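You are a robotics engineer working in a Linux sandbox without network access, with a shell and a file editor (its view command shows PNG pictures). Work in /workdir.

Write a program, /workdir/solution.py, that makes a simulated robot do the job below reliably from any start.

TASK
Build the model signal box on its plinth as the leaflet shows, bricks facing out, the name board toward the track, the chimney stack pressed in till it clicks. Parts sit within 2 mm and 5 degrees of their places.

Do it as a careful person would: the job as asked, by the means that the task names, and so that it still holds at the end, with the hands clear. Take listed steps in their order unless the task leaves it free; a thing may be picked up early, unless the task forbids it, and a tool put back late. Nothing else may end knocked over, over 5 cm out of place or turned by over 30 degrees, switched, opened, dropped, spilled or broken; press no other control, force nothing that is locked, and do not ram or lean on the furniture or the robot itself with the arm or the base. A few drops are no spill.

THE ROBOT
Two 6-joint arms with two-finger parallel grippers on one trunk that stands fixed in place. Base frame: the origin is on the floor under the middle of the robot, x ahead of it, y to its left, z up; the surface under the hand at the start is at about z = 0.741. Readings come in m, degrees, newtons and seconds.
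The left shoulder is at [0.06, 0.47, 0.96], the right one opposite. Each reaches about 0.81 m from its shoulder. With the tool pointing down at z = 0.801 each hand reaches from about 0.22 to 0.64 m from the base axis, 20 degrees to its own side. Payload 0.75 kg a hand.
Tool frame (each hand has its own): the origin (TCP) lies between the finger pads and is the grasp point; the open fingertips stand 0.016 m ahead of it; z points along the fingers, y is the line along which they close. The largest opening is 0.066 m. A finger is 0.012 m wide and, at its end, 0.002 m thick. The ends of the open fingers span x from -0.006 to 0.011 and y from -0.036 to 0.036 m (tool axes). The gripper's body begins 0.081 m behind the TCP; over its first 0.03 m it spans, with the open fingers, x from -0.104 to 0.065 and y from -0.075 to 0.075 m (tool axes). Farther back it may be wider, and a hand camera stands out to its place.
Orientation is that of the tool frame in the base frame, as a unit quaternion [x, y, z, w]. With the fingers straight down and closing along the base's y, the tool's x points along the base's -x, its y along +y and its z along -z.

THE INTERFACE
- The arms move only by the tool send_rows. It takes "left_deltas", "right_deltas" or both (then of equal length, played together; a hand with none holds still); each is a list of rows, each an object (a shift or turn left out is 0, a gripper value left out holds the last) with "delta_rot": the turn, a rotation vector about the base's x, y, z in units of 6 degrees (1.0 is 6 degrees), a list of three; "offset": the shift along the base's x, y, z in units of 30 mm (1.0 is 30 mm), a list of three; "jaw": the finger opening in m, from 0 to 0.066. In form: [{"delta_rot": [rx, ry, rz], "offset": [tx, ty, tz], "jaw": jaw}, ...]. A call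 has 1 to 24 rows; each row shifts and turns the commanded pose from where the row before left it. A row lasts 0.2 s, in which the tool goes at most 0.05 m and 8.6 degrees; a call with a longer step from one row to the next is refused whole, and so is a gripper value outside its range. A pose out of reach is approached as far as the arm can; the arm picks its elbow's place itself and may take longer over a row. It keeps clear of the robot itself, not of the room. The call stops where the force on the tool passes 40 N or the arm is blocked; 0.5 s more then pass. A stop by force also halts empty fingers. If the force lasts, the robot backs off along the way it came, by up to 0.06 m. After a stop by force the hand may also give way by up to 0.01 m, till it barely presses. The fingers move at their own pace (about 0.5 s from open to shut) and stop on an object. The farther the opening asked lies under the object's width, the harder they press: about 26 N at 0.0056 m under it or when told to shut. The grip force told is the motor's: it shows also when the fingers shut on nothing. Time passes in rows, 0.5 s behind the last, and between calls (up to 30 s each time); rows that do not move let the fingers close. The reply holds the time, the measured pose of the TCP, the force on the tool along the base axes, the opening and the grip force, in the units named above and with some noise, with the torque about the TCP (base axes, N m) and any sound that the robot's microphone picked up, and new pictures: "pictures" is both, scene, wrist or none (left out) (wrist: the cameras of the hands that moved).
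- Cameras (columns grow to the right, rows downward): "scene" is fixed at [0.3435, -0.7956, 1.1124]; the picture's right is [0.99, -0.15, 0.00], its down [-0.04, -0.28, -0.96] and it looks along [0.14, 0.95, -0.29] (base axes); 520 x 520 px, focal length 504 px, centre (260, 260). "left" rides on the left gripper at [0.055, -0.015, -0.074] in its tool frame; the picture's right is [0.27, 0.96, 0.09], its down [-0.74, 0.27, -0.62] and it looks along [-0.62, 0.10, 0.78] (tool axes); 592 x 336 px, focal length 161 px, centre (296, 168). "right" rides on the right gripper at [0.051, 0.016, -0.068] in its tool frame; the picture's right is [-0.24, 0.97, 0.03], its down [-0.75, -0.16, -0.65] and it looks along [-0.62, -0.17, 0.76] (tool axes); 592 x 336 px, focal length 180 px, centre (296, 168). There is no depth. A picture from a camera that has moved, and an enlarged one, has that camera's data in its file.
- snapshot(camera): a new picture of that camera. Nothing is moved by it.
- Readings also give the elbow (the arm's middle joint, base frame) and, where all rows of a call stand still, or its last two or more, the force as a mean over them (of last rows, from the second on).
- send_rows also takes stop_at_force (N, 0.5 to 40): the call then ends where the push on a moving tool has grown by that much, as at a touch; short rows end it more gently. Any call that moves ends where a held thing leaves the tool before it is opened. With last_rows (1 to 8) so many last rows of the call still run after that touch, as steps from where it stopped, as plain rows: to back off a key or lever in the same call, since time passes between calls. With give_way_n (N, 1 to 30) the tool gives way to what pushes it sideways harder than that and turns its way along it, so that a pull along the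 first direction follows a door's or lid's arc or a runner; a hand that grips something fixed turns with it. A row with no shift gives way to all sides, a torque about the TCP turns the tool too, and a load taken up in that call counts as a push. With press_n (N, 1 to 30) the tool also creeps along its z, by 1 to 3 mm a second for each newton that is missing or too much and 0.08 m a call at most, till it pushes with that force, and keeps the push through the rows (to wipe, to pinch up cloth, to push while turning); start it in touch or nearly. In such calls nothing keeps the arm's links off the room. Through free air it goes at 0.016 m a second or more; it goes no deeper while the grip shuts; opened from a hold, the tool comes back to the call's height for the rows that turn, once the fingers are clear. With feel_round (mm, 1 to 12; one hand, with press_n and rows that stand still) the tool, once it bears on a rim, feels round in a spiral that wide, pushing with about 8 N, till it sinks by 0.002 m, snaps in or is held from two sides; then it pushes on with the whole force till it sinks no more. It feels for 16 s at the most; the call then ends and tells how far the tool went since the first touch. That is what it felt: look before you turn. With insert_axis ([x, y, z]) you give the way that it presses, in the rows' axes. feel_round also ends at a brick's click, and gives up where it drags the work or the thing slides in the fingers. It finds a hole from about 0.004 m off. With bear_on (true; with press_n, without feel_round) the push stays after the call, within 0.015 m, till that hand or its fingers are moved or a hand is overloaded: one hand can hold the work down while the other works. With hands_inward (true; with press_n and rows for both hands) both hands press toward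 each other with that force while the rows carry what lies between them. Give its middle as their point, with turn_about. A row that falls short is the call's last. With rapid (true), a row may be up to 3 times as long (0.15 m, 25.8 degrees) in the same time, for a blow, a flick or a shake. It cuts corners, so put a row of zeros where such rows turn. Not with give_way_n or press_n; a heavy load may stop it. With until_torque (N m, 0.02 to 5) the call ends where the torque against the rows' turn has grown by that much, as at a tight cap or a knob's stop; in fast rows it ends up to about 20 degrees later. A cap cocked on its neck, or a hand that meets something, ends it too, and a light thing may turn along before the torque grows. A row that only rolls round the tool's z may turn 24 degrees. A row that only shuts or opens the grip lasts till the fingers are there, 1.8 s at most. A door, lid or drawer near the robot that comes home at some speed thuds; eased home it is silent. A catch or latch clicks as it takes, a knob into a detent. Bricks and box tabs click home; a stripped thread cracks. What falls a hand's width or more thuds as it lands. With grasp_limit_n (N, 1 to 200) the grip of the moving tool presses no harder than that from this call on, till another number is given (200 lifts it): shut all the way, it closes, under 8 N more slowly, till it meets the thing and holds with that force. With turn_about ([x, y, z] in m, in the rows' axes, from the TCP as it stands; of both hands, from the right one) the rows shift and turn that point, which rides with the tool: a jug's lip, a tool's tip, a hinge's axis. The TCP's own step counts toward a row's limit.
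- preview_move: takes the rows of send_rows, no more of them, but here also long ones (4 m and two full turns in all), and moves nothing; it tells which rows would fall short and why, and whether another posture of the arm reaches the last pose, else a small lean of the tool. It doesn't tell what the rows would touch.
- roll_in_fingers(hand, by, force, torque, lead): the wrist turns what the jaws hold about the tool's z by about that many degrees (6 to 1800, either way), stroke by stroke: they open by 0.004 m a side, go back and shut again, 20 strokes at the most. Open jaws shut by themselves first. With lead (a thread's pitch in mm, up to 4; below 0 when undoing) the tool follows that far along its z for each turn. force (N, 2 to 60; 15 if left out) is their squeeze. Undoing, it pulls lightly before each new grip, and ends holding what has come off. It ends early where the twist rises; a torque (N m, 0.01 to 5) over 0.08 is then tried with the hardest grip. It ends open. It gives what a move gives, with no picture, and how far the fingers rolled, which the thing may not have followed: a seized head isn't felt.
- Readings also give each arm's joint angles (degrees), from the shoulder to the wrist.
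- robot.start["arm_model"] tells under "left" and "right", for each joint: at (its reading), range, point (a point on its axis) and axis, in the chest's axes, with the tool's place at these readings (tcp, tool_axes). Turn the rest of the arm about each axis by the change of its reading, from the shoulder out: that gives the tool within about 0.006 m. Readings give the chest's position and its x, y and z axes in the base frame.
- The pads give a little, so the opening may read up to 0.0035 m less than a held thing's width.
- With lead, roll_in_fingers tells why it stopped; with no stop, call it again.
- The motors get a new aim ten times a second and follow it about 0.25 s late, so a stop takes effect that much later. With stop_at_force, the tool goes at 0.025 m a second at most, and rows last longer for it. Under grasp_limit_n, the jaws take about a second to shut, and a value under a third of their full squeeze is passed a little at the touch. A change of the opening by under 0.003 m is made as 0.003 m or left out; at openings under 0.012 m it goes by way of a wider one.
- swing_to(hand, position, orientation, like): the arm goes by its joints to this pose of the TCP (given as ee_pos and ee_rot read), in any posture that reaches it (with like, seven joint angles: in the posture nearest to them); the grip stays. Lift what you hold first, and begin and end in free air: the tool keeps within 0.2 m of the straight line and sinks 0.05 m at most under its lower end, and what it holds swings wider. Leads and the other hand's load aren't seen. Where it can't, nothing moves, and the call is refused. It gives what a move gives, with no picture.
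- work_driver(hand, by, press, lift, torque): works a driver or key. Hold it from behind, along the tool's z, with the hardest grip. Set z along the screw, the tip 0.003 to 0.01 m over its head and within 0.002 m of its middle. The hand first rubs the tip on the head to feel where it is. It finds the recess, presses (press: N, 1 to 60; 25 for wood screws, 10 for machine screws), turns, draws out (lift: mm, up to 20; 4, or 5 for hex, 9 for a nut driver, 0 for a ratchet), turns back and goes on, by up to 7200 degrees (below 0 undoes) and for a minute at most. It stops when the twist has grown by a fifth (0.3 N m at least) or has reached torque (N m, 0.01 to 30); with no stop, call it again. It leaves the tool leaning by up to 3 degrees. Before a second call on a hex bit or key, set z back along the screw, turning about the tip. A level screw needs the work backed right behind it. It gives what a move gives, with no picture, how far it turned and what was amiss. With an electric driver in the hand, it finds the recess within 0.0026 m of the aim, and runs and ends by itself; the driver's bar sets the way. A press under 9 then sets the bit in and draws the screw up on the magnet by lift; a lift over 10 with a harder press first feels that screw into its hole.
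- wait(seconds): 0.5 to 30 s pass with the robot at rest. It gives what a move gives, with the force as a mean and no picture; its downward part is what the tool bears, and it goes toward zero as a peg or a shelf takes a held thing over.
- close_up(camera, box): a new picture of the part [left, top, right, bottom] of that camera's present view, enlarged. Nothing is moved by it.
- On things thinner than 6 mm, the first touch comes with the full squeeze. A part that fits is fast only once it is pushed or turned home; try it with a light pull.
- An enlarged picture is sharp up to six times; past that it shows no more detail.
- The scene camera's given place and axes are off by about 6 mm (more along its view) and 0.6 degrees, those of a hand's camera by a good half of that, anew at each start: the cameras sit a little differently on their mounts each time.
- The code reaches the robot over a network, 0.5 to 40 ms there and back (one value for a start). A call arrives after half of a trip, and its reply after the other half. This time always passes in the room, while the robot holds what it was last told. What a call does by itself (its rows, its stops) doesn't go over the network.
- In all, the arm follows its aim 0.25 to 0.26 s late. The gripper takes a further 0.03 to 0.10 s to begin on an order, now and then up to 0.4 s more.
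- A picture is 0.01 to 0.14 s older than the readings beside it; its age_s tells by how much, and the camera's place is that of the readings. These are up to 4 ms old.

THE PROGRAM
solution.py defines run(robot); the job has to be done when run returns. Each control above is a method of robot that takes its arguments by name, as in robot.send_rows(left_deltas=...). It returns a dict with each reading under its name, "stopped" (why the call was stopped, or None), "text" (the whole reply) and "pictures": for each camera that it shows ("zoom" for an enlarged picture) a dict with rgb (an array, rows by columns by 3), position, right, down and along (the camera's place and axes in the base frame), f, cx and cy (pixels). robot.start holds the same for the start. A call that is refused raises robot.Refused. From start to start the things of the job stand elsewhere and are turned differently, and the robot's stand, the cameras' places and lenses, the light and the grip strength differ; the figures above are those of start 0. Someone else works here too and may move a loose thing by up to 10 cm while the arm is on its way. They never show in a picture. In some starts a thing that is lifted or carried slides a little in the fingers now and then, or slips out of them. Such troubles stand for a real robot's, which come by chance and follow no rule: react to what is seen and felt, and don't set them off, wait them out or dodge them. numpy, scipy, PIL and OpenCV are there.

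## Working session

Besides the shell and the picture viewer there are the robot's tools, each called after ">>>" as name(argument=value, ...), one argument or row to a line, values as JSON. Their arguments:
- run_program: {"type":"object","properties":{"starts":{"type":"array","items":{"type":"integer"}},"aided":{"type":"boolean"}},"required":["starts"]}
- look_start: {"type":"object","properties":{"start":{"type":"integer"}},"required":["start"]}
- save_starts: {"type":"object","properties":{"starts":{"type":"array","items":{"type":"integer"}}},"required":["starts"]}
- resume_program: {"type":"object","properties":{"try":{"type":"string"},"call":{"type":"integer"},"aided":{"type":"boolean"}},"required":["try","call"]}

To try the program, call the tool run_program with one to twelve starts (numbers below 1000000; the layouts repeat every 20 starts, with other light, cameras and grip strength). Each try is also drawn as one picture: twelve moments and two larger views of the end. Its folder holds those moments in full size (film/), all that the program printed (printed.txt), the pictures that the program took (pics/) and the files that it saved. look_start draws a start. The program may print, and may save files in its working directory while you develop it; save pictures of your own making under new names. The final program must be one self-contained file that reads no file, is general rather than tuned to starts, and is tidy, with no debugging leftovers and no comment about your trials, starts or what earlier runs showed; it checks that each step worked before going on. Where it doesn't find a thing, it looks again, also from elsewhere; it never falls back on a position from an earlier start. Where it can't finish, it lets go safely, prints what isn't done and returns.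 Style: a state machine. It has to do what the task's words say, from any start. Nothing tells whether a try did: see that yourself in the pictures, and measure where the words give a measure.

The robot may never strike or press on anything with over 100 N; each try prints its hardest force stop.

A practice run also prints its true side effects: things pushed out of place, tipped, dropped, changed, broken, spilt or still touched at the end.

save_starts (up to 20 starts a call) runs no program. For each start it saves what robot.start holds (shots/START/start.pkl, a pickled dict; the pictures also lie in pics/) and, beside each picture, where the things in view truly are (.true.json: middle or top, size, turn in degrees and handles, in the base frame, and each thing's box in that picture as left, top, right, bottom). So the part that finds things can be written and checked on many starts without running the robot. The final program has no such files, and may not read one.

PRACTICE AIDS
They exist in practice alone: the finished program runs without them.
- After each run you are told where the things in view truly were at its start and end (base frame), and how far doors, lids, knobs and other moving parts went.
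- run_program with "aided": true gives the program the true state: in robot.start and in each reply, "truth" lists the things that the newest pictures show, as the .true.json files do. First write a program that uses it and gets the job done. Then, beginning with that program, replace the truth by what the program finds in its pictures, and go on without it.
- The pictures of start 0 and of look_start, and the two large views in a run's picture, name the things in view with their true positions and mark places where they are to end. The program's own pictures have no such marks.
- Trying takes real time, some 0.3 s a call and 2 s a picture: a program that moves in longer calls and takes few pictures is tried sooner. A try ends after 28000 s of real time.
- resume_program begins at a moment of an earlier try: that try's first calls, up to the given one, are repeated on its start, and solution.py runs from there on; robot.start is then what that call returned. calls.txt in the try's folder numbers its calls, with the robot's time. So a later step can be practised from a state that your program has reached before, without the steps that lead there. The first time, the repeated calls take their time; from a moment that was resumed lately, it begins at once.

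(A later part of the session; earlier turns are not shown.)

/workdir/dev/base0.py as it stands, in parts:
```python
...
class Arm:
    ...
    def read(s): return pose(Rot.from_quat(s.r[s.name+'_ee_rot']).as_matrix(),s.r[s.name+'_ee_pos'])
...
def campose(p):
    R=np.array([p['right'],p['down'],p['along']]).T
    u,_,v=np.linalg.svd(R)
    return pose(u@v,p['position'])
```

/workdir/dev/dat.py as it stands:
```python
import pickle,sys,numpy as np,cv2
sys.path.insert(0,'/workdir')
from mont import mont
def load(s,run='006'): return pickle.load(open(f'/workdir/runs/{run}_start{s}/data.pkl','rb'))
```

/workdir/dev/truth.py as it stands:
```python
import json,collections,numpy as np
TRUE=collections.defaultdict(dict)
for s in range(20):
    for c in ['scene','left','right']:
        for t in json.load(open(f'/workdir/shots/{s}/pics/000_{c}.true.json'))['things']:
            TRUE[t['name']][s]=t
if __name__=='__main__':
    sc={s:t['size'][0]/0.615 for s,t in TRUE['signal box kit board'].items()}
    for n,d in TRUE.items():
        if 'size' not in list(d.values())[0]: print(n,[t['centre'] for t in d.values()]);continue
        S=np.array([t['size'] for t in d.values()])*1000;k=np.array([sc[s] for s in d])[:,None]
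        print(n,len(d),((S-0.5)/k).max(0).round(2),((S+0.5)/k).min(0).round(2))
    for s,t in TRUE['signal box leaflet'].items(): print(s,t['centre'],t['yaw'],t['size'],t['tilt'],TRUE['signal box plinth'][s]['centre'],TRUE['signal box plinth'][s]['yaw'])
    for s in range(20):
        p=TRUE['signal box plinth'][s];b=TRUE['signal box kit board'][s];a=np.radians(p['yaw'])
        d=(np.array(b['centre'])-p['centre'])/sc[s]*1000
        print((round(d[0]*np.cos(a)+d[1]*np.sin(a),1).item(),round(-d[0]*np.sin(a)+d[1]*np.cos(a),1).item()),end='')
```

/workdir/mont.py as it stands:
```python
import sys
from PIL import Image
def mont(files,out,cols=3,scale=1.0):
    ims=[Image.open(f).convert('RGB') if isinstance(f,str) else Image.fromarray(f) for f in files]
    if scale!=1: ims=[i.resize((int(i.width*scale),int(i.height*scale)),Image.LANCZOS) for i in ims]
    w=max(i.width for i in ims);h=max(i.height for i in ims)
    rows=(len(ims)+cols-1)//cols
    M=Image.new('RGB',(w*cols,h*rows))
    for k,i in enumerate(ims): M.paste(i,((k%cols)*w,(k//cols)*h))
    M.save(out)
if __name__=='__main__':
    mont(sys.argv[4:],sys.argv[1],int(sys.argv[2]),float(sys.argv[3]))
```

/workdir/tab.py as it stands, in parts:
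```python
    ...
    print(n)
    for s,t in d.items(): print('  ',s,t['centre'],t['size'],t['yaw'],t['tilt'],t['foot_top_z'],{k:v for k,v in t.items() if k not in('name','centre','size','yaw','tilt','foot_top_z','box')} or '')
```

View /tmp/a.png

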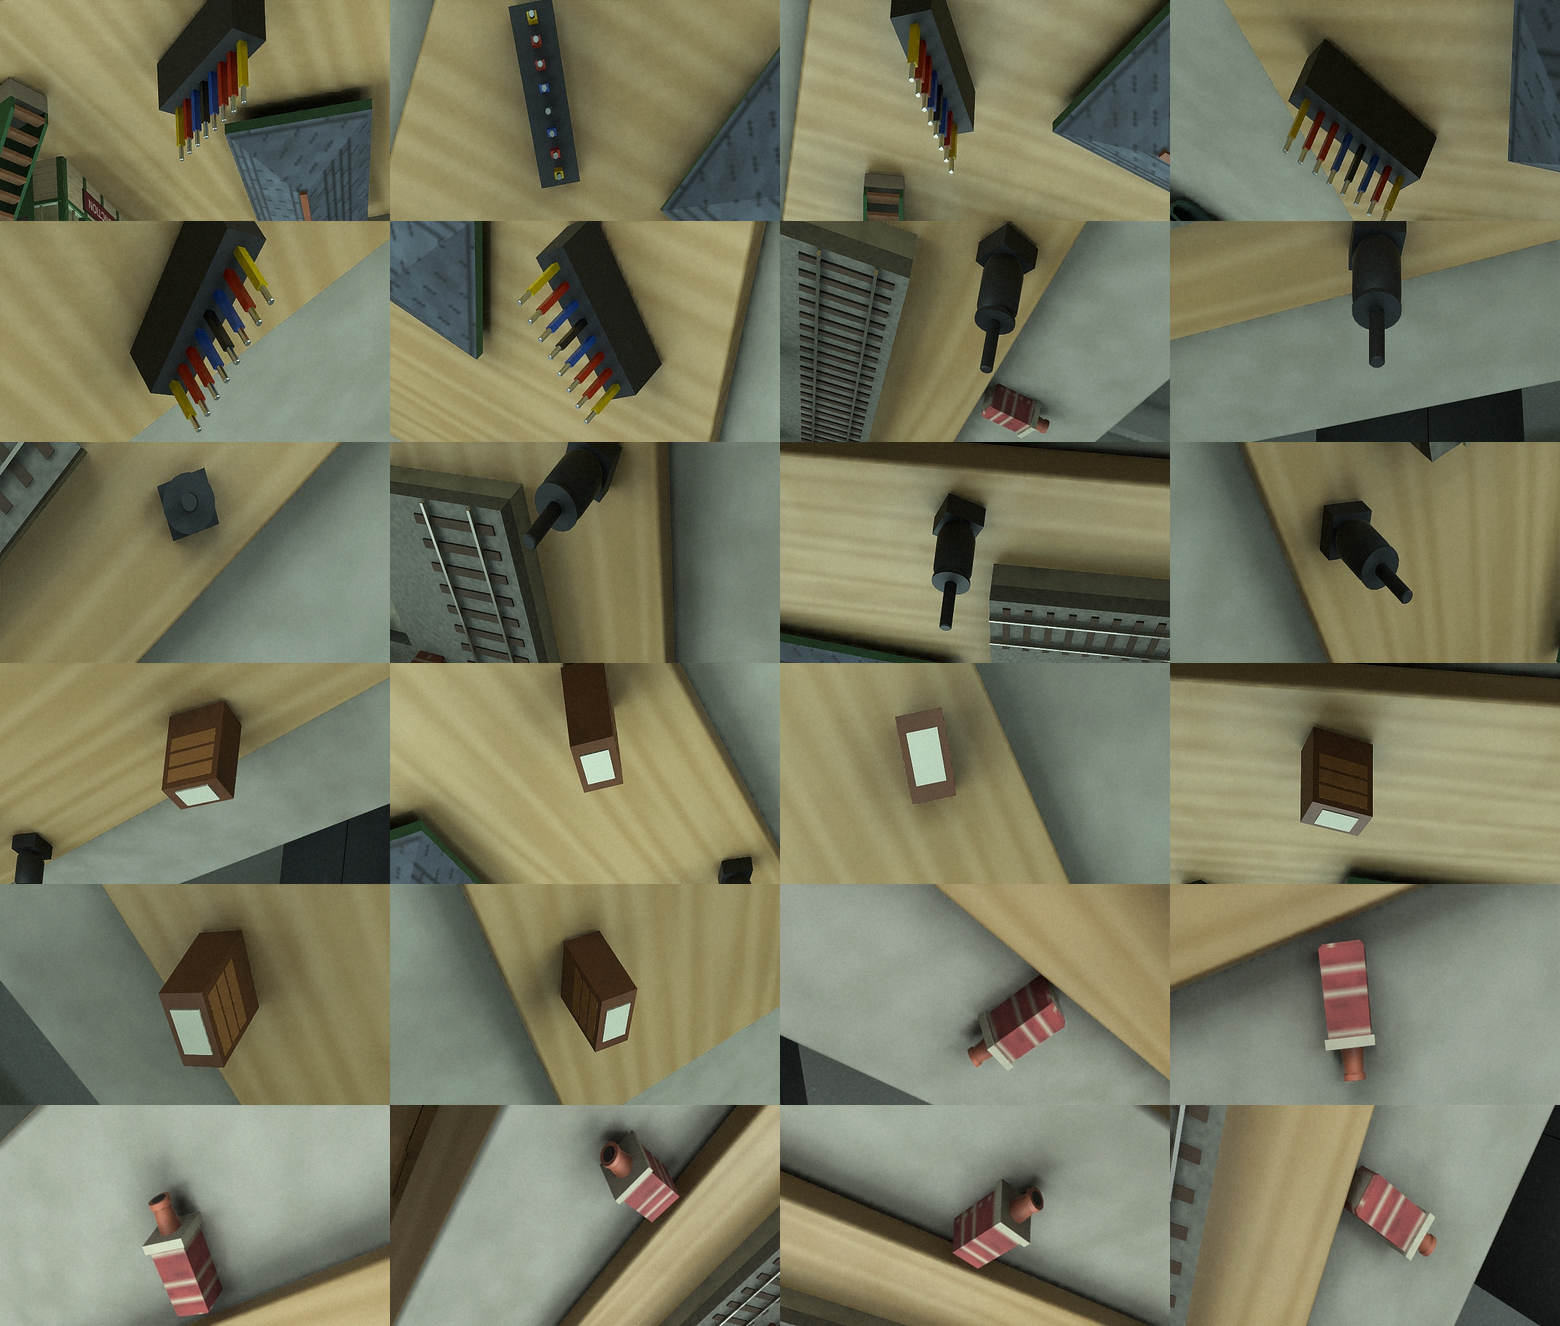

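View /tmp/b.png

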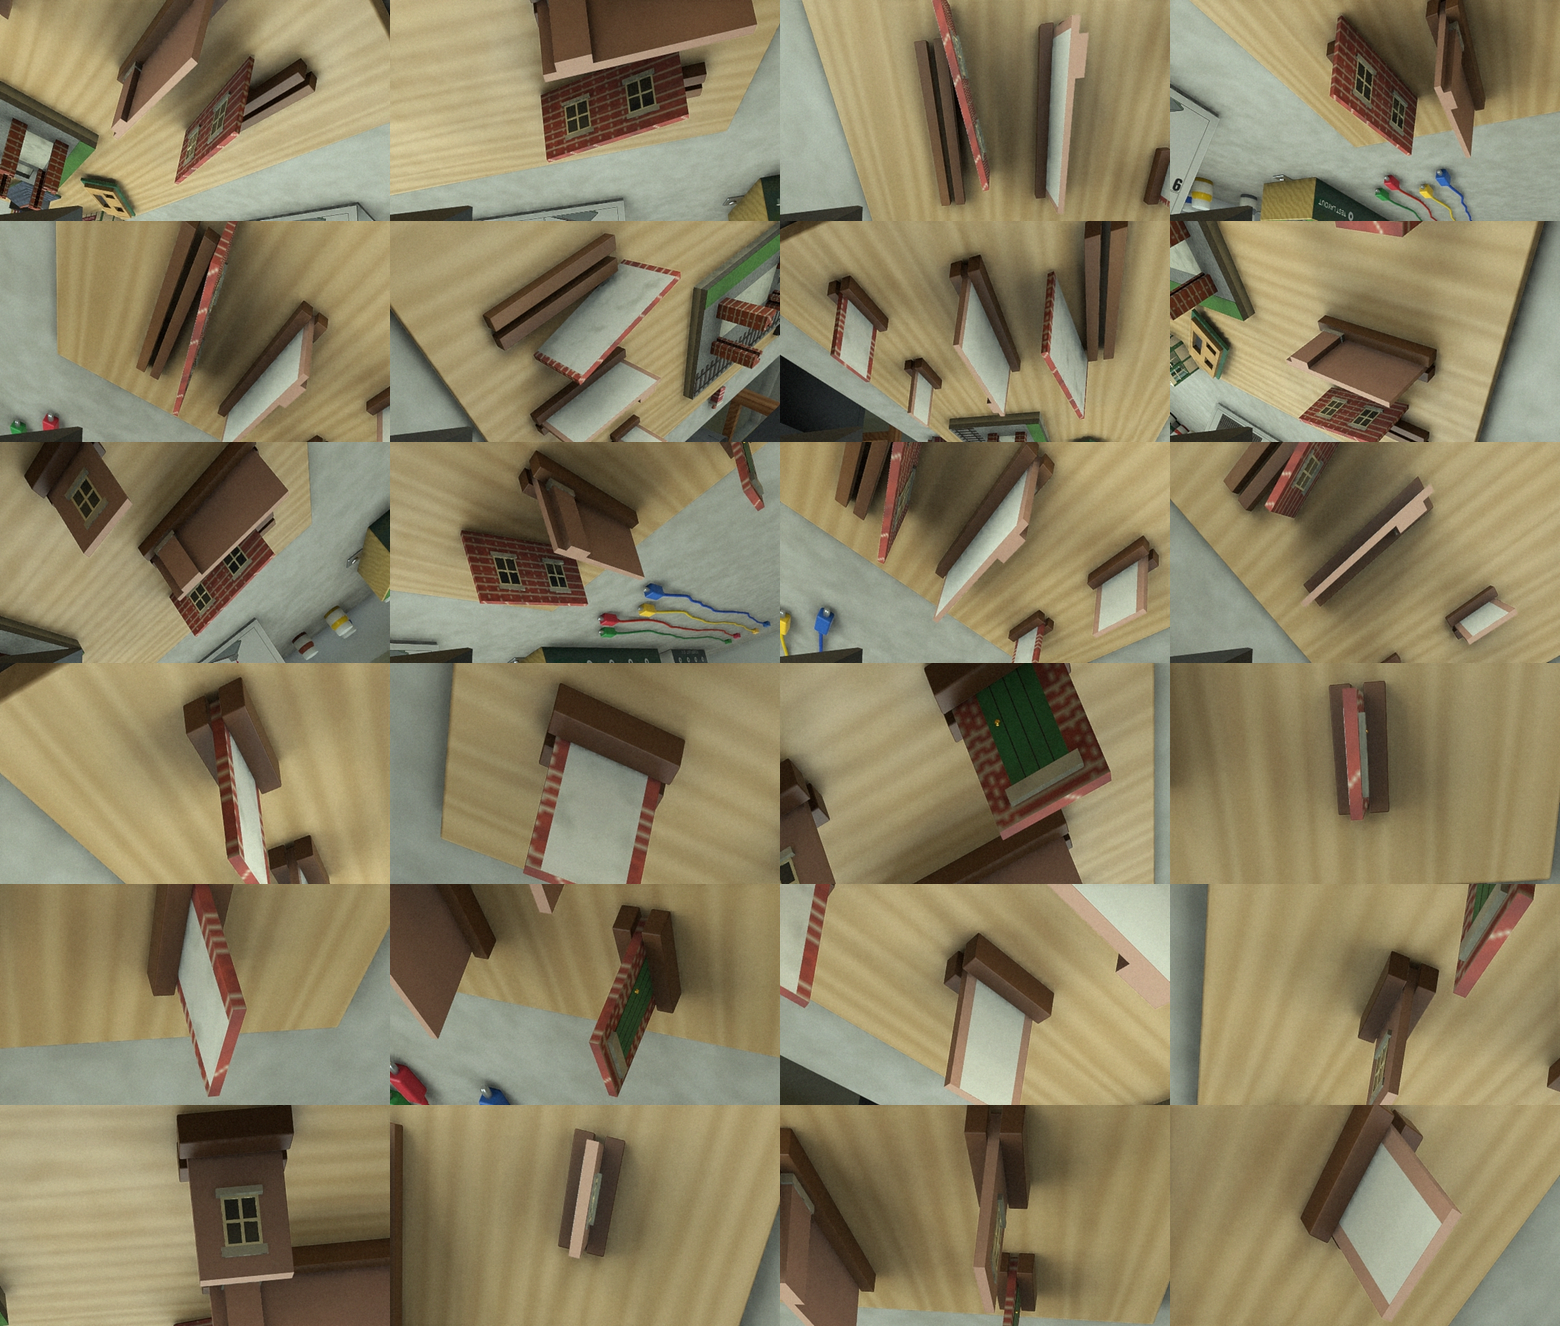

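View /tmp/c.png

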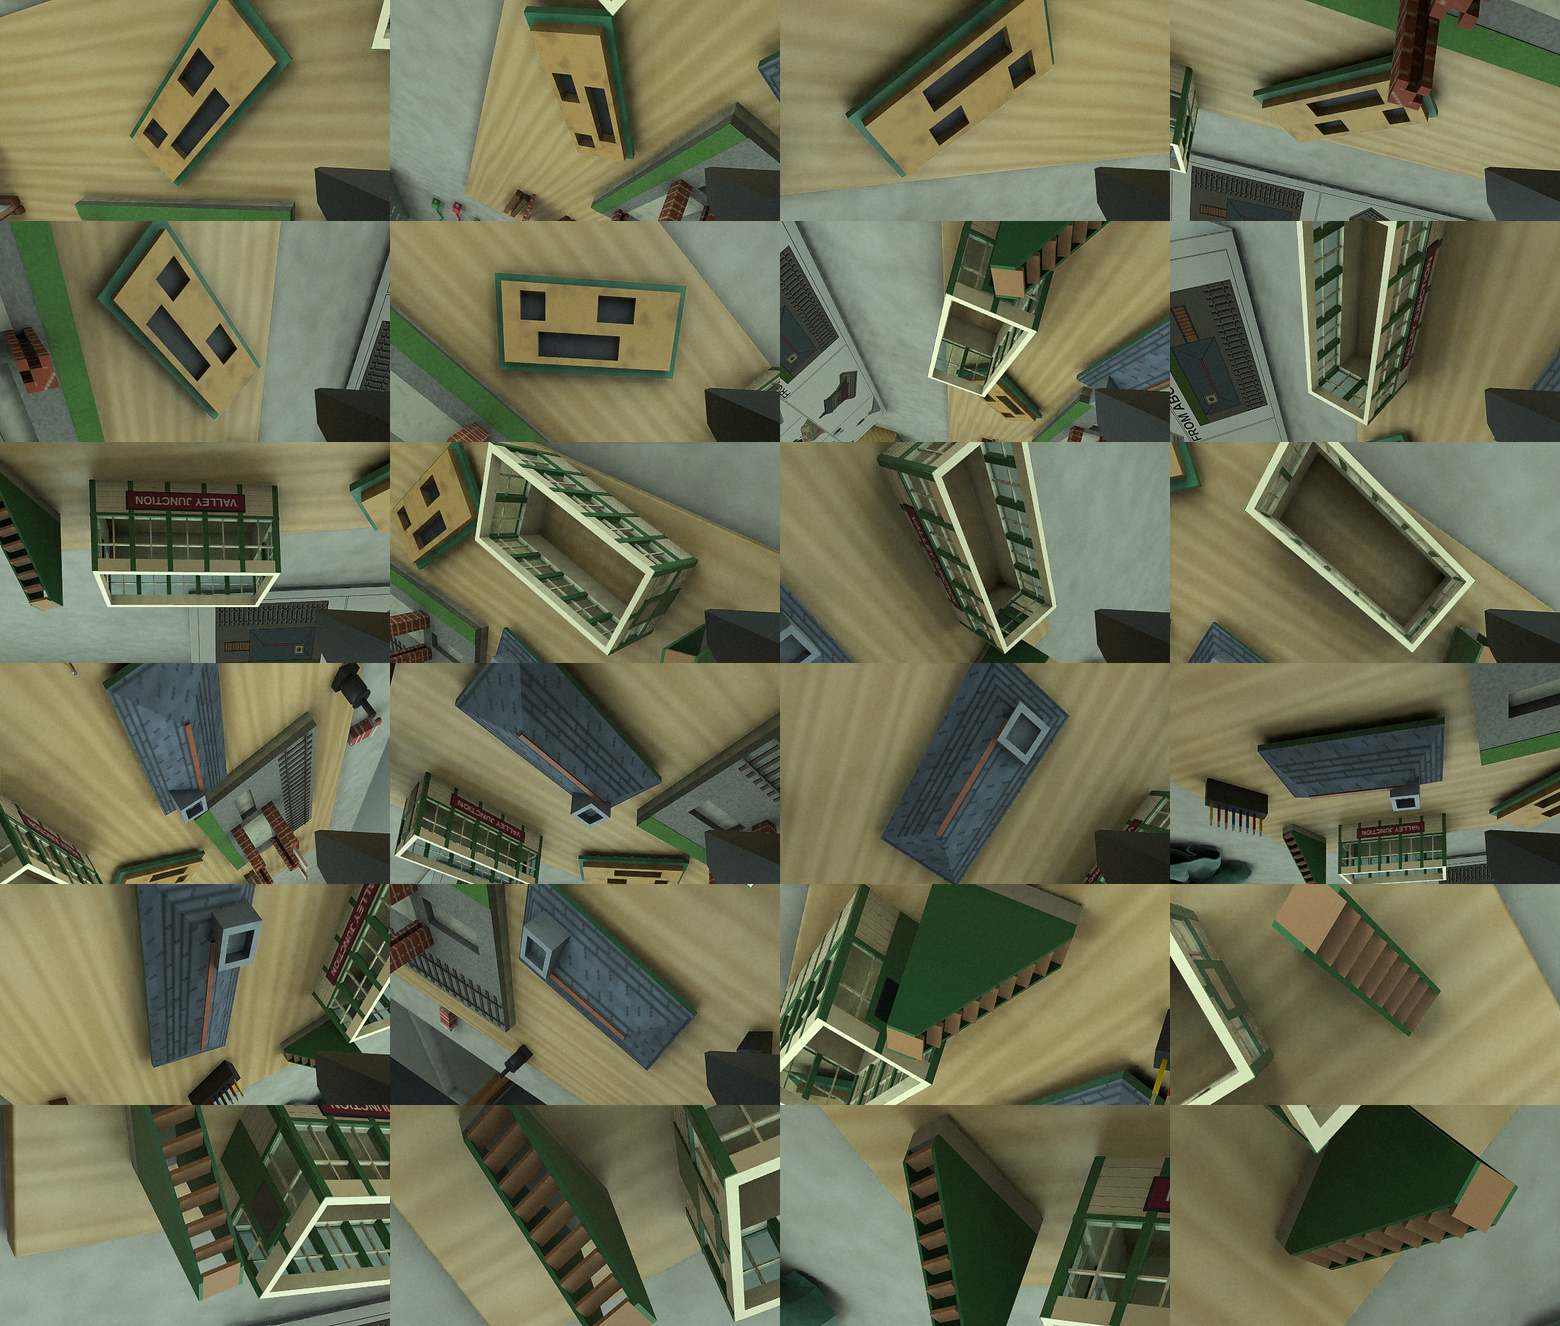

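```bash
mkdir -p /workdir/src && cd /workdir
cat > src/10_geometry.py <<'E'


# ---------------------------------------------------------------------------------------------
# Rigid motions
# ---------------------------------------------------------------------------------------------

X, Y, Z = np.eye(3)


def unit(v):
    v = np.asarray(v, float)
    return v / np.maximum(np.linalg.norm(v, axis=-1, keepdims=True), 1e-12)


def rot(vector):
    return cv2.Rodrigues(np.asarray(vector, float))[0]


def rotvec(R):
    return Rotation.from_matrix(R).as_rotvec()


def pose(R=np.eye(3), p=(0, 0, 0)):
    T = np.eye(4)
    T[:3, :3], T[:3, 3] = R, p
    return T


def shift(p):
    return pose(p=p)


def turn(axis, degrees):
    return pose(rot(np.asarray(axis) * np.radians(degrees)))


def inv(T):
    return pose(T[:3, :3].T, -T[:3, :3].T @ T[:3, 3])


def apply(T, points):
    return np.asarray(points, float) @ T[:3, :3].T + T[:3, 3]


def twist(T):
    """A small motion as shift and rotation vector."""
    return np.r_[T[:3, 3], rotvec(T[:3, :3])]


def untwist(v):
    return pose(rot(v[3:]), v[:3])


def angle(A, B):
    """The turn between two poses, in degrees."""
    return np.degrees(np.arccos(np.clip((np.sum(A[:3, :3] * B[:3, :3]) - 1) / 2, -1, 1)))


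def apart(A, B):
    return np.linalg.norm(A[:3, 3] - B[:3, 3])


def about(point, R):
    return pose(R, point - R @ point)


# ---------------------------------------------------------------------------------------------
# Shapes made of convex solids
# ---------------------------------------------------------------------------------------------

class Solid:
    """The hull of some corners. Trim shows in pictures, but neither hides nor hits anything."""

    def __init__(self, corners, material, trim=False):
        self.corners = np.array(corners, float)
        self.material = MATERIALS.index(material)
        planes = ConvexHull(self.corners).equations
        self.planes = planes[np.unique(planes.round(5) + 0.0, axis=0, return_index=True)[1]]
        self.on = np.abs(self.planes[:, :3] @ self.corners.T + self.planes[:, 3:]) < 1e-4
        self.paint = np.ptp(self.corners, axis=0).min() < 0.35
        self.trim = trim or self.paint

    def edges(self):
        for i, j in itertools.combinations(range(len(self.planes)), 2):
            shared = self.corners[self.on[i] & self.on[j]]
            if len(shared) == 2:
                yield shared[0], shared[1], self.planes[i, :3], self.planes[j, :3]


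def box(xs, ys, zs, material, trim=False):
    """A block; a single number stands for a span from minus to plus that much."""
    spans = [(-s, s) if np.isscalar(s) else s for s in (xs, ys, zs)]
    return Solid(list(itertools.product(*spans)), material, trim)


def drum(radius, zs, material, at=(0, 0), trim=False):
    ring = np.arange(16) * np.pi / 8
    return Solid([(at[0] + radius * np.cos(a), at[1] + radius * np.sin(a), z)
                  for a in ring for z in zs], material, trim)


def holed(xs, ys, zs, holes, material):
    """A slab with rectangular holes (xs, ys), cut into blocks."""
    cuts = sorted({*xs, *(x for hole in holes for x in hole[0])})
    blocks = []
    for strip in zip(cuts, cuts[1:]):
        stops = sorted([*ys, *(y for hx, hy in holes if hx[0] < np.mean(strip) < hx[1] for y in hy)])
        blocks += [box(strip, span, zs, material) for span in zip(stops[::2], stops[1::2])]
    return blocks


class Shape:
    """A union of solids, with the edges and surface points that can show in a picture."""

    def __init__(self, solids, scale=1.0, spacing=2.0):
        self.solids = solids
        runs = [run for solid in solids for edge in solid.edges() for run in self._runs(solid, *edge)]
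        self.ends, self.inward, self.normals, self.sides = (np.array(c) for c in zip(*runs))
        self.points, self.facing, self.materials = (
            np.concatenate(c) for c in zip(*(self._surface(s, spacing) for s in solids)))
        bulk = [s for s in solids if not s.trim]
        self.hulls = [s.planes * [1, 1, 1, scale] for s in bulk]
        self.bounds = np.array([(s.corners.min(0), s.corners.max(0)) for s in bulk]) * scale
        corners = np.concatenate([s.corners for s in bulk]) * scale
        self.corners = corners[ConvexHull(corners).vertices]
        self.ends, self.points = self.ends * scale, self.points * scale
        self.low, self.high = corners.min(0), corners.max(0)
        self.middle = (self.low + self.high) / 2
        self.radius = np.linalg.norm(self.high - self.low) / 2

    def _material_at(self, points, paint):
        found = np.full(len(points), -1)
        low, high = points.min(0), points.max(0)
        for s in self.solids:
            if (paint or not s.paint) and (s.corners.min(0) < high).all() and (s.corners.max(0) > low).all():
                found[(points @ s.planes[:, :3].T + s.planes[:, 3]).max(1) < 0] = s.material
        return found

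    def _runs(self, solid, a, b, n1, n2):
        """The stretches of a solid's edge that are edges of the union too. Each comes with the
        direction, normal and material of the face on either side."""
        length = np.linalg.norm(b - a)
        if length < 0.6:
            return
        count = int(min(length * 2, 200)) + 1
        p = a + np.outer((np.arange(count) + 0.5) / count, b - a)
        d1, d2 = unit(n1 * (n1 @ n2) - n2), unit(n2 * (n1 @ n2) - n1)
        if solid.paint:
            if abs(n2[np.ptp(solid.corners, axis=0).argmin()]) > 0.9:
                n1, d1 = n2, d2
            probes = [p + 0.1 * d1 + 0.1 * n1, p - 0.1 * d1 - 0.4 * n1]
        else:
            probes = [p + 0.1 * (u * d + v * n) for d, n in ((d1, n1), (d2, n2))
                      for u, v in ((1, 1), (-1, 1), (-1, -1))]
        kinds = zip(*(self._material_at(q, False) for q in probes))
        own, done = solid.material, 0
        for kind, group in itertools.groupby(kinds):
            ends = a + np.outer(np.array([done, done := done + len(list(group))]) / count, b - a)
            if solid.paint:
                if kind[0] < 0 <= kind[1]:
                    yield ends, (d1, -d1), (n1, n1), (own, kind[1])
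            elif kind[0] < 0 and kind[3] < 0:
                yield ends, (d1, d2), (n1, n2), (own, own)
            elif kind[0] < 0 or kind[3] < 0:
                d, n, above, beyond = (d1, n1, *kind[1:3]) if kind[0] < 0 else (d2, n2, *kind[4:])
                if above >= 0:
                    yield ends, (d, n), (n, d), (own, above)
                elif beyond > own:
                    yield ends, (d, -d), (n, n), (own, beyond)

    def _surface(self, solid, spacing):
        points, normals = [], []
        for plane, on in zip(solid.planes, solid.on):
            face = solid.corners[on]
            u = unit(min(face[1:] - face[0], key=np.linalg.norm))
            axes = np.array([u, np.cross(plane[:3], u)])
            flat = (face - face[0]) @ axes.T
            count = int(np.prod(np.ptp(flat, axis=0)) / spacing ** 2 + 0.5)
            spread = (0.5 + np.outer(np.arange(count), [0.7548777, 0.5698403])) % 1
            points.append(face[0] + (flat.min(0) + spread * np.ptp(flat, axis=0)) @ axes)
            normals.append(np.tile(plane[:3], (count, 1)))
        p, n = np.concatenate(points), np.concatenate(normals)
        keep = (p @ solid.planes[:, :3].T + solid.planes[:, 3]).max(1, initial=-1) < 1e-3
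        if len(p):
            keep &= self._material_at(p + 0.02 * n, True) < 0
        return p[keep], n[keep], np.full(keep.sum(), solid.material)

    def hides(self, points, eye):
        """Whether the shape lies between each point and the eye."""
        hidden = np.zeros(len(points), bool)
        reach = np.linalg.norm(eye - points, axis=1)
        rays = (eye - points) / reach[:, None]
        to_middle = self.middle - points
        along = np.clip(np.sum(to_middle * rays, 1), 0, reach)
        near = np.flatnonzero(np.linalg.norm(to_middle - along[:, None] * rays, axis=1) < self.radius)
        if len(near):
            p, r, far = points[near].T, rays[near].T, reach[near]
            for planes in self.hulls:
                rate = planes[:, :3] @ r + 1e-12
                t = -(planes[:, :3] @ p + planes[:, 3:] + 0.03) / rate
                enter = np.where(rate < 0, t, 0).max(0)
                leave = np.where(rate > 0, t, far).min(0)
                hidden[near[leave > np.maximum(enter, 0) + 0.05]] = True
        return hidden

    def distance(self, points):
        """About how far each point is from the shape; below zero inside it."""
        return np.min([(planes[:, :3] @ points.T + planes[:, 3:]).max(0) for planes in self.hulls], 0)


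class Body:
    """A shape at a pose."""

    def __init__(self, shape, T):
        self.shape, self.T = shape, T

    @property
    def middle(self):
        return apply(self.T, self.shape.middle)

    def hides(self, points, eye):
        back = inv(self.T)
        return self.shape.hides(apply(back, points), apply(back, eye))

    def distance(self, points):
        return self.shape.distance(apply(inv(self.T), points))
E
cat > dev/v0.py <<'E'
import itertools,numpy as np,cv2,time
from scipy.spatial import ConvexHull
from scipy.spatial.transform import Rotation
from dat import *
np.set_printoptions(precision=2,suppress=True,linewidth=200)
MATERIALS='table wood rack ballast stone concrete grass sleeper steel brick plaster green deck iron cream sign slate ridge lead tread walnut drawer paper pot yellow red blue glass finger'.split()
exec(open('/workdir/src/10_geometry.py').read())
class View:
    def __init__(s,p):
        R=np.array([p['right'],p['down'],p['along']]).T;u,_,v=np.linalg.svd(R)
        s.T=pose(u@v,np.array(p['position'])*1000);s.T0=s.T.copy();s.f=p['f'];s.c=np.array([p['cx'],p['cy']])-0.5
        s.rgb=p['rgb'];s.img=np.log(cv2.GaussianBlur(s.rgb.astype(np.float32),(0,0),0.7)+25);s.size=np.array(s.rgb.shape[1::-1]);s.p=p
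    def proj(s,P):
        q=apply(inv(s.T),P);return q[...,:2]/np.maximum(q[...,2:],1)*s.f+s.c
def segments(v,b,others=(),L=12):
    sh=b.shape;eye=apply(inv(b.T),v.T[:3,3])
    E=apply(b.T,sh.ends);uv=v.proj(E)
    ln=np.linalg.norm(uv[:,1]-uv[:,0],axis=1);n=np.where(ln>2.5,np.clip(np.round(ln/L),1,150),0).astype(int)
    k=np.repeat(np.arange(len(n)),n);t=(np.arange(len(k))-np.repeat(np.cumsum(n)-n,n)+0.5)/n[k]
    Pm=sh.ends[k,0]+(sh.ends[k,1]-sh.ends[k,0])*t[:,None]
    fac=np.einsum('nkj,nj->nk',sh.normals[k],unit(eye-Pm))>0.0
    dot=np.sum(sh.normals[k,0]*sh.normals[k,1],1);smooth=(dot>0.9)&(dot<0.999)
    P=apply(b.T,Pm);u=v.proj(P)
    ok=fac.any(1)&~(smooth&fac.all(1))&(u>4).all(1)&(u<v.size-5).all(1)
    k,Pm,P,u,t=k[ok],Pm[ok],P[ok],u[ok],t[ok]
    ok=np.ones(len(k),bool)
    for o in (b,*others): ok&=~o.hides(P,v.T[:3,3])
    k,Pm,P,u,t=k[ok],Pm[ok],P[ok],u[ok],t[ok]
    tan=v.proj(P+(E[k,1]-E[k,0])/n[k,None]*0.01)-u;tan*=100
    nr=unit(tan)@np.array([[0,1],[-1,0]])
    return k,t,Pm,P,u,tan,nr
def profiles(v,u,tan,nr,R):
    o=np.arange(-R-2,R+3);a=np.linspace(-.4,.4,5)
    g=(u[:,None,None]+tan[:,None,None]*a[None,:,None,None]+nr[:,None,None]*o[None,None,:,None]).astype(np.float32)
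    S=cv2.remap(v.img,g.reshape(-1,len(o),2),None,cv2.INTER_LINEAR,borderMode=cv2.BORDER_REPLICATE).reshape(len(u),5,len(o),3).mean(1)
    return np.linalg.norm(S[:,2:]-S[:,:-2],axis=2)
def match(v,u,tan,nr,R):
    G=profiles(v,u,tan,nr,R);a,b,c=G[:,:-2],G[:,1:-1],G[:,2:]
    pk=(b>=a)&(b>c)&(b>0.05);off=np.arange(-R,R+1)+0.5*(a-c)/np.minimum(a-2*b+c,-1e-6)
    sc=np.where(pk,b/(b+0.2)*np.exp(-0.5*np.minimum((off/(R*0.6))**2,50)),0);j=sc.argmax(1);i=np.arange(len(u))
    return np.where(pk[i,j],off[i,j],0),np.where(pk[i,j],b[i,j]/(b[i,j]+0.15),0)
def coarse(v,b,R,rolls=(0,),blur=1.5,others=()):
    gx=cv2.Sobel(v.img,-1,1,0)/4;gy=cv2.Sobel(v.img,-1,0,1)/4
    xx,xy,yy=(gx*gx).sum(2),(gx*gy).sum(2),(gy*gy).sum(2);den=xx+yy+0.15**2
    A=[cv2.copyMakeBorder(cv2.GaussianBlur(m/den,(0,0),blur),R,R,R,R,cv2.BORDER_CONSTANT,value=0) for m in (xx-yy,2*xy)]
    k,t,Pm,P,u,tan,nr=segments(v,b,others,L=5);best=(-1e9,);c=v.proj(b.middle)
    if len(k)<5: return 0
    for r in rolls:
        M=rot([0,0,np.radians(r)])[:2,:2];uu=np.clip(np.round((u-c)@M.T+c),0,v.size-1).astype(int);n=nr@M.T
        S=np.zeros((2*R+1,2*R+1),np.float32)
        for (x,y),(a,d) in zip(uu,n): S+=A[0][y:y+2*R+1,x:x+2*R+1]*(a*a-d*d)+A[1][y:y+2*R+1,x:x+2*R+1]*(2*a*d)
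        j=np.unravel_index(S.argmax(),S.shape)
        if S[j]>best[0]: best=(S[j],r,np.array(j[::-1])-R)
    r0=unit(np.r_[c-v.c,v.f]);r1=unit(np.r_[c+best[2]-v.c,v.f])
    v.T=v.T@pose((rot(np.cross(r0,r1))@rot(r0*np.radians(best[1]))).T)
    return best[0]/len(k)
def lin(v,b,R,others=()):
    k,t,Pm,P,u,tan,nr=segments(v,b,others)
    if len(k)==0: return None
    off,w=match(v,u,tan,nr,R);q=apply(inv(v.T),P)
    g=np.c_[nr,-np.sum(nr*q[:,:2],1)/q[:,2]]*(v.f/q[:,2:])@v.T[:3,:3].T@b.T[:3,:3]
    return dict(k=k,t=t,Pm=Pm,g=g,J=np.c_[g,np.cross(Pm-b.shape.middle,g)],off=off,w=w*np.minimum(np.linalg.norm(tan,axis=1)/12,1),u=u)
def fit(v,b,Rs=(8,6,4,3,2,2),others=(),pr=(10,10,10,.08,.08,.08)):
    for R in Rs:
        m=lin(v,b,R,others);x=np.zeros(6)
        if m is None: return 0
        for it in range(5):
            r=m['off']-m['J']@x;w=m['w']/(1+(r/(R*0.25))**2)
            x=np.linalg.solve(m['J'].T*w@m['J']+np.diag(1/np.array(pr)**2)*R,m['J'].T@(w*m['off']))
        D=b.T@shift(b.shape.middle)@untwist(x)@shift(-b.shape.middle)@inv(b.T)
        v.T=inv(D)@v.T
    return np.mean((m['w']>0.1)&(abs(r)<1))
def draw(v,bs,sc=2,others=()):
    im=cv2.resize(v.rgb,None,fx=sc,fy=sc,interpolation=cv2.INTER_CUBIC)
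    for b in bs:
        k,t,Pm,P,u,tan,nr=segments(v,b,[o for o in (*bs,*others) if o is not b],L=6)
        for p,d in zip(u,tan): cv2.line(im,tuple((((p-d*.25+.5)*sc-.5)*16).astype(int)),tuple((((p+d*.25+.5)*sc-.5)*16).astype(int)),(0,255,255),1,cv2.LINE_AA,4)
    return im
def rectify(v,T,o,a,b,ra,rb,k=6):
    A,B=np.meshgrid(np.arange(ra[0],ra[1],1/k),np.arange(rb[1],rb[0],-1/k))
    P=np.array(o)+A[...,None]*a+B[...,None]*b
    im=cv2.remap(v.rgb,v.proj(apply(T,P)).astype(np.float32),None,cv2.INTER_CUBIC)
    im=(255*(im/255.)**0.75).astype(np.uint8)
    for x in range(int(np.ceil(ra[0]/5)*5),int(ra[1]),5):
        px=int((x-ra[0])*k)
        for y in range(int(np.ceil(rb[0]/5)*5),int(rb[1]),5): cv2.circle(im,(px,int((rb[1]-y)*k)),1 if x%10==0 and y%10==0 else 0,(0,255,255),-1)
        if x%10==0: cv2.putText(im,str(x),(px-10,10),0,0.35,(0,255,255))
    for y in range(int(np.ceil(rb[0]/10)*10),int(rb[1]),10): cv2.putText(im,str(y),(0,int((rb[1]-y)*k)+4),0,0.35,(0,255,255))
    return im
def tpose(t): return pose(rot([0,0,np.radians(t['yaw'])]),[t['centre'][0]*1000,t['centre'][1]*1000,t['foot_top_z'][0]*1000])
def scale(tr): return tr['signal box kit board']['size'][0]/0.64
E
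cd dev; cat > t1.py <<'E'
from v0 import *
o,tr=load(0);s=scale(tr)
b=Body(Shape([box(95,57,(0,14),'ballast')],s,8),tpose(tr['signal box plinth']))
best=[]
for i,p in enumerate(o):
    if p['tag']=='wide':
        v=View(p);coarse(v,b,25,(-6,-3,0,3,6),1);q=fit(v,b,(3,3,2,2));z=View(o[i+1]);z.T=v.T;q=fit(z,b,(5,4,3,2,2))
        u=z.proj(apply(b.T,b.shape.corners));ins=((u>0)&(u<z.size)).all(1).sum()
        el=unit(z.T[:3,3]-b.middle)[2];best.append((ins*0.05+el+q*.5,i,z,q,el,ins))
best.sort(key=lambda x:-x[0]);print([x[1:2]+x[3:] for x in best[:4]])
S=np.diag([s,s,s,1])
mont([rectify(x[2],b.T@S,(0,0,14),X,Y,(-100,100),(-60,60),6) for x in best[:1]],'/tmp/a.png',1)
E
python3 t1.py
```

```text
[(14, np.float64(0.9871794871794872), np.float64(0.9902756687069879), np.int64(6)), (92, np.float64(0.9764705882352941), np.float64(0.9201586665445337), np.int64(6)), (70, np.float64(0.9240506329113924), np.float64(0.9942302692840767), np.int64(5)), (110, np.float64(0.9861111111111112), np.float64(0.9927027085396489), np.int64(4))]
```

View /tmp/a.png

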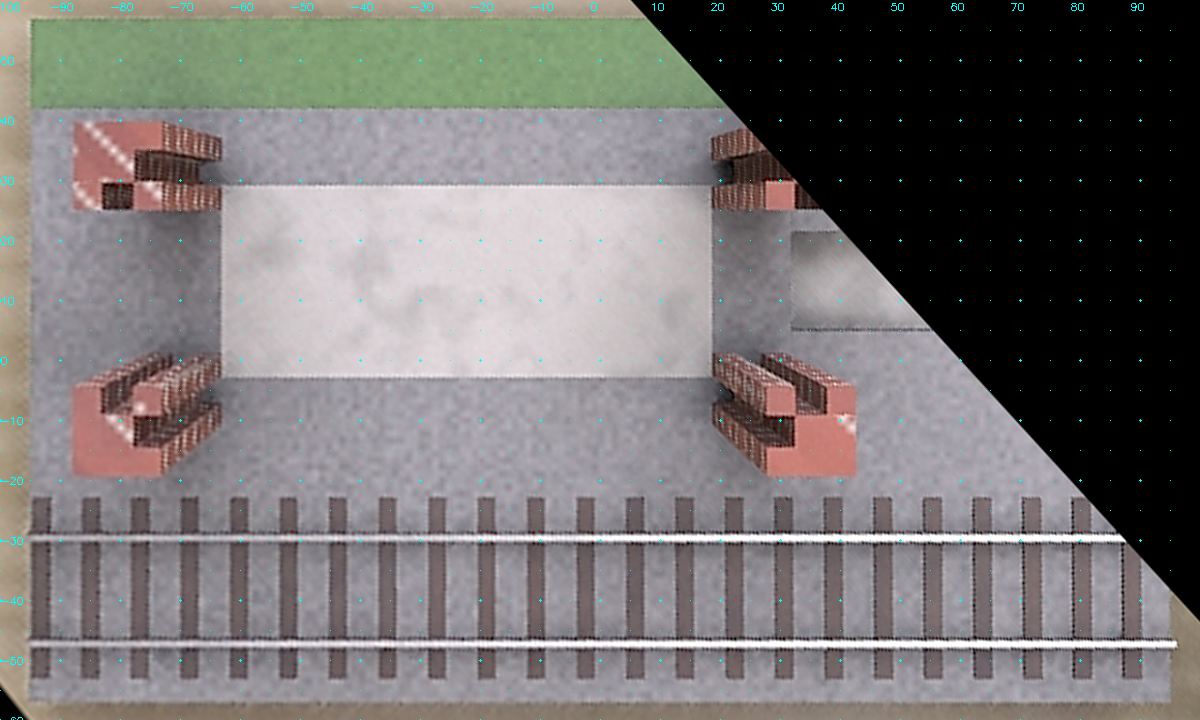

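```bash
cd /workdir/dev; cat > t2.py <<'E'
from v0 import *
G={'two-window wall':[box(44.3,1.5,(0,47.7),'brick')],'flue wall':[box(44.3,1.5,(0,47.7),'brick')],
'door wall':[box(15.3,1.5,(0,47.7),'brick')],'one-window wall':[box(15.3,1.5,(0,47.7),'brick')],
'socketed floor':[box(53,24,(6,10),'green'),box(48.4,19.4,(10,16),'deck')],
'lever frame':[box(23,6,(0,17),'iron')],'model desk':[box(10,6,(0,25),'walnut')],
'model stove':[box(6.5,6.5,(0,7),'iron'),drum(6,(7,25),'iron'),drum(2,(25,40),'iron')],
'glazed cabin':holed((-52,52),(-23,23),(0,50),[((-49,49),(-20,20))],'cream'),
'slate roof':[box(57,28,(5,9),'green')],
'green stair unit':[Solid([(x,y,z) for y in(-8,8) for x,z in((-23,0),(23,0),(23,10),(-13,58),(-23,58))],'green')]}
D=[load(1,'007'),load(12,'007')]
V={}
for n,g in G.items():
    V[n]=[]
    for o,tr in D:
        s=scale(tr);b=Body(Shape(g,s,8),tpose(tr[n]))
        for p in o:
            if p['tag']==n:
                v=View(p);coarse(v,b,110,(-6,-3,0,3,6),2);q=fit(v,b);V[n].append((v,b,s,q))
    print(n,np.array([x[3] for x in V[n]]))
def rect(n,o,a,b_,ra,rb,k=5,nrm=None):
    nrm=np.cross(a,b_) if nrm is None else nrm
    def sc(x):
        v,b,s,q=x;u=v.proj(apply(b.T,b.shape.corners))
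        return unit(v.T[:3,3]-b.middle)@b.T[:3,:3]@nrm+q+((u>0)&(u<v.size)).all(1).mean()*0.7
    v,b,s,q=max(V[n],key=sc);print(n,apply(inv(b.T),v.T[:3,3]))
    return rectify(v,b.T@np.diag([s,s,s,1]),o,a,b_,ra,rb,k)
R1=[rect('two-window wall',(0,-1.5,0),X,Z,(-50,50),(-3,62)),rect('flue wall',(0,-1.5,0),X,Z,(-50,50),(-3,62)),rect('door wall',(0,-1.5,0),X,Z,(-25,25),(-3,62)),rect('one-window wall',(0,-1.5,0),X,Z,(-25,25),(-3,62))]
R2=[rect('socketed floor',(0,0,16),X,Y,(-60,60),(-32,33)),rect('glazed cabin',(0,-23,0),X,Z,(-60,60),(-3,62)),rect('glazed cabin',(52,0,0),Y,Z,(-30,30),(-3,62))]
R3=[rect('slate roof',(0,0,33),X,Y,(-65,65),(-32,33)),rect('lever frame',(0,0,0),X,Z,(-30,30),(-3,62)),rect('green stair unit',(0,-8,0),X,Z,(-28,28),(-3,62)),rect('model stove',(0,0,0),X,Z,(-12,12),(-3,62)),rect('model desk',(0,-6,0),X,Z,(-15,15),(-3,62))]
mont([np.hstack(r) for r in (R1,R2,R3)],'/tmp/a.png',1)
E
python3 t2.py
```

```text
two-window wall [0.48 0.86 0.84 0.87 0.99 0.79 0.62 0.46 0.73 0.9  0.96 0.73]
flue wall [0.71 0.46 0.58 0.68 0.66 0.76 0.64 0.93 0.52 0.44 0.66 0.64]
door wall [0.76 0.86 0.71 0.81 0.63 0.47 0.87 0.5  1.   0.53 0.69 0.52]
one-window wall [0.68 0.55 0.68 0.65 0.68 0.69 0.5  0.72 0.89 0.83 0.64 0.59]
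socketed floor [0.94 0.97 0.97 0.73 0.64 0.87 0.55 0.91 0.85 0.33 0.66 0.57]
lever frame [0.78 1.   0.84 0.78 0.89 0.9  0.78 0.72 0.98 0.26 0.79 0.79]
model desk [0.98 0.91 1.   0.95 0.87 0.85 0.88 0.83 0.84 0.12 1.   0.84]
model stove [0.63 0.76 0.66 0.73 0.67 0.67 0.53 0.55 0.58 0.57 0.56 0.51]
glazed cabin [0.91 0.93 0.75 0.7  0.78 0.59 0.57 0.81 0.87 0.71 0.64 0.87]
slate roof [0.95 0.93 0.65 0.75 0.86 0.99 0.82 1.   0.97 0.9  0.84 0.8 ]
green stair unit [0.83 0.89 0.86 0.93 0.75 0.66 0.67 0.81 0.84 0.63 0.85 0.96]
two-window wall [ -27.1  -153.5   155.66]
flue wall [ -45.47 -161.93  164.97]
door wall [ -15.9  -197.92  140.87]
one-window wall [  22.84 -181.54  139.57]
socketed floor [-12.49 -18.22 217.27]
glazed cabin [  13.42 -188.69  133.  ]
glazed cabin [195.34  17.61 138.44]
slate roof [ -0.69  -2.62 237.3 ]
lever frame [  57.85 -159.59  158.96]
green stair unit [ -42.8  -183.45  153.02]
model stove [  54.11 -185.34  143.41]
model desk [-110.16 -168.81  134.88]
```

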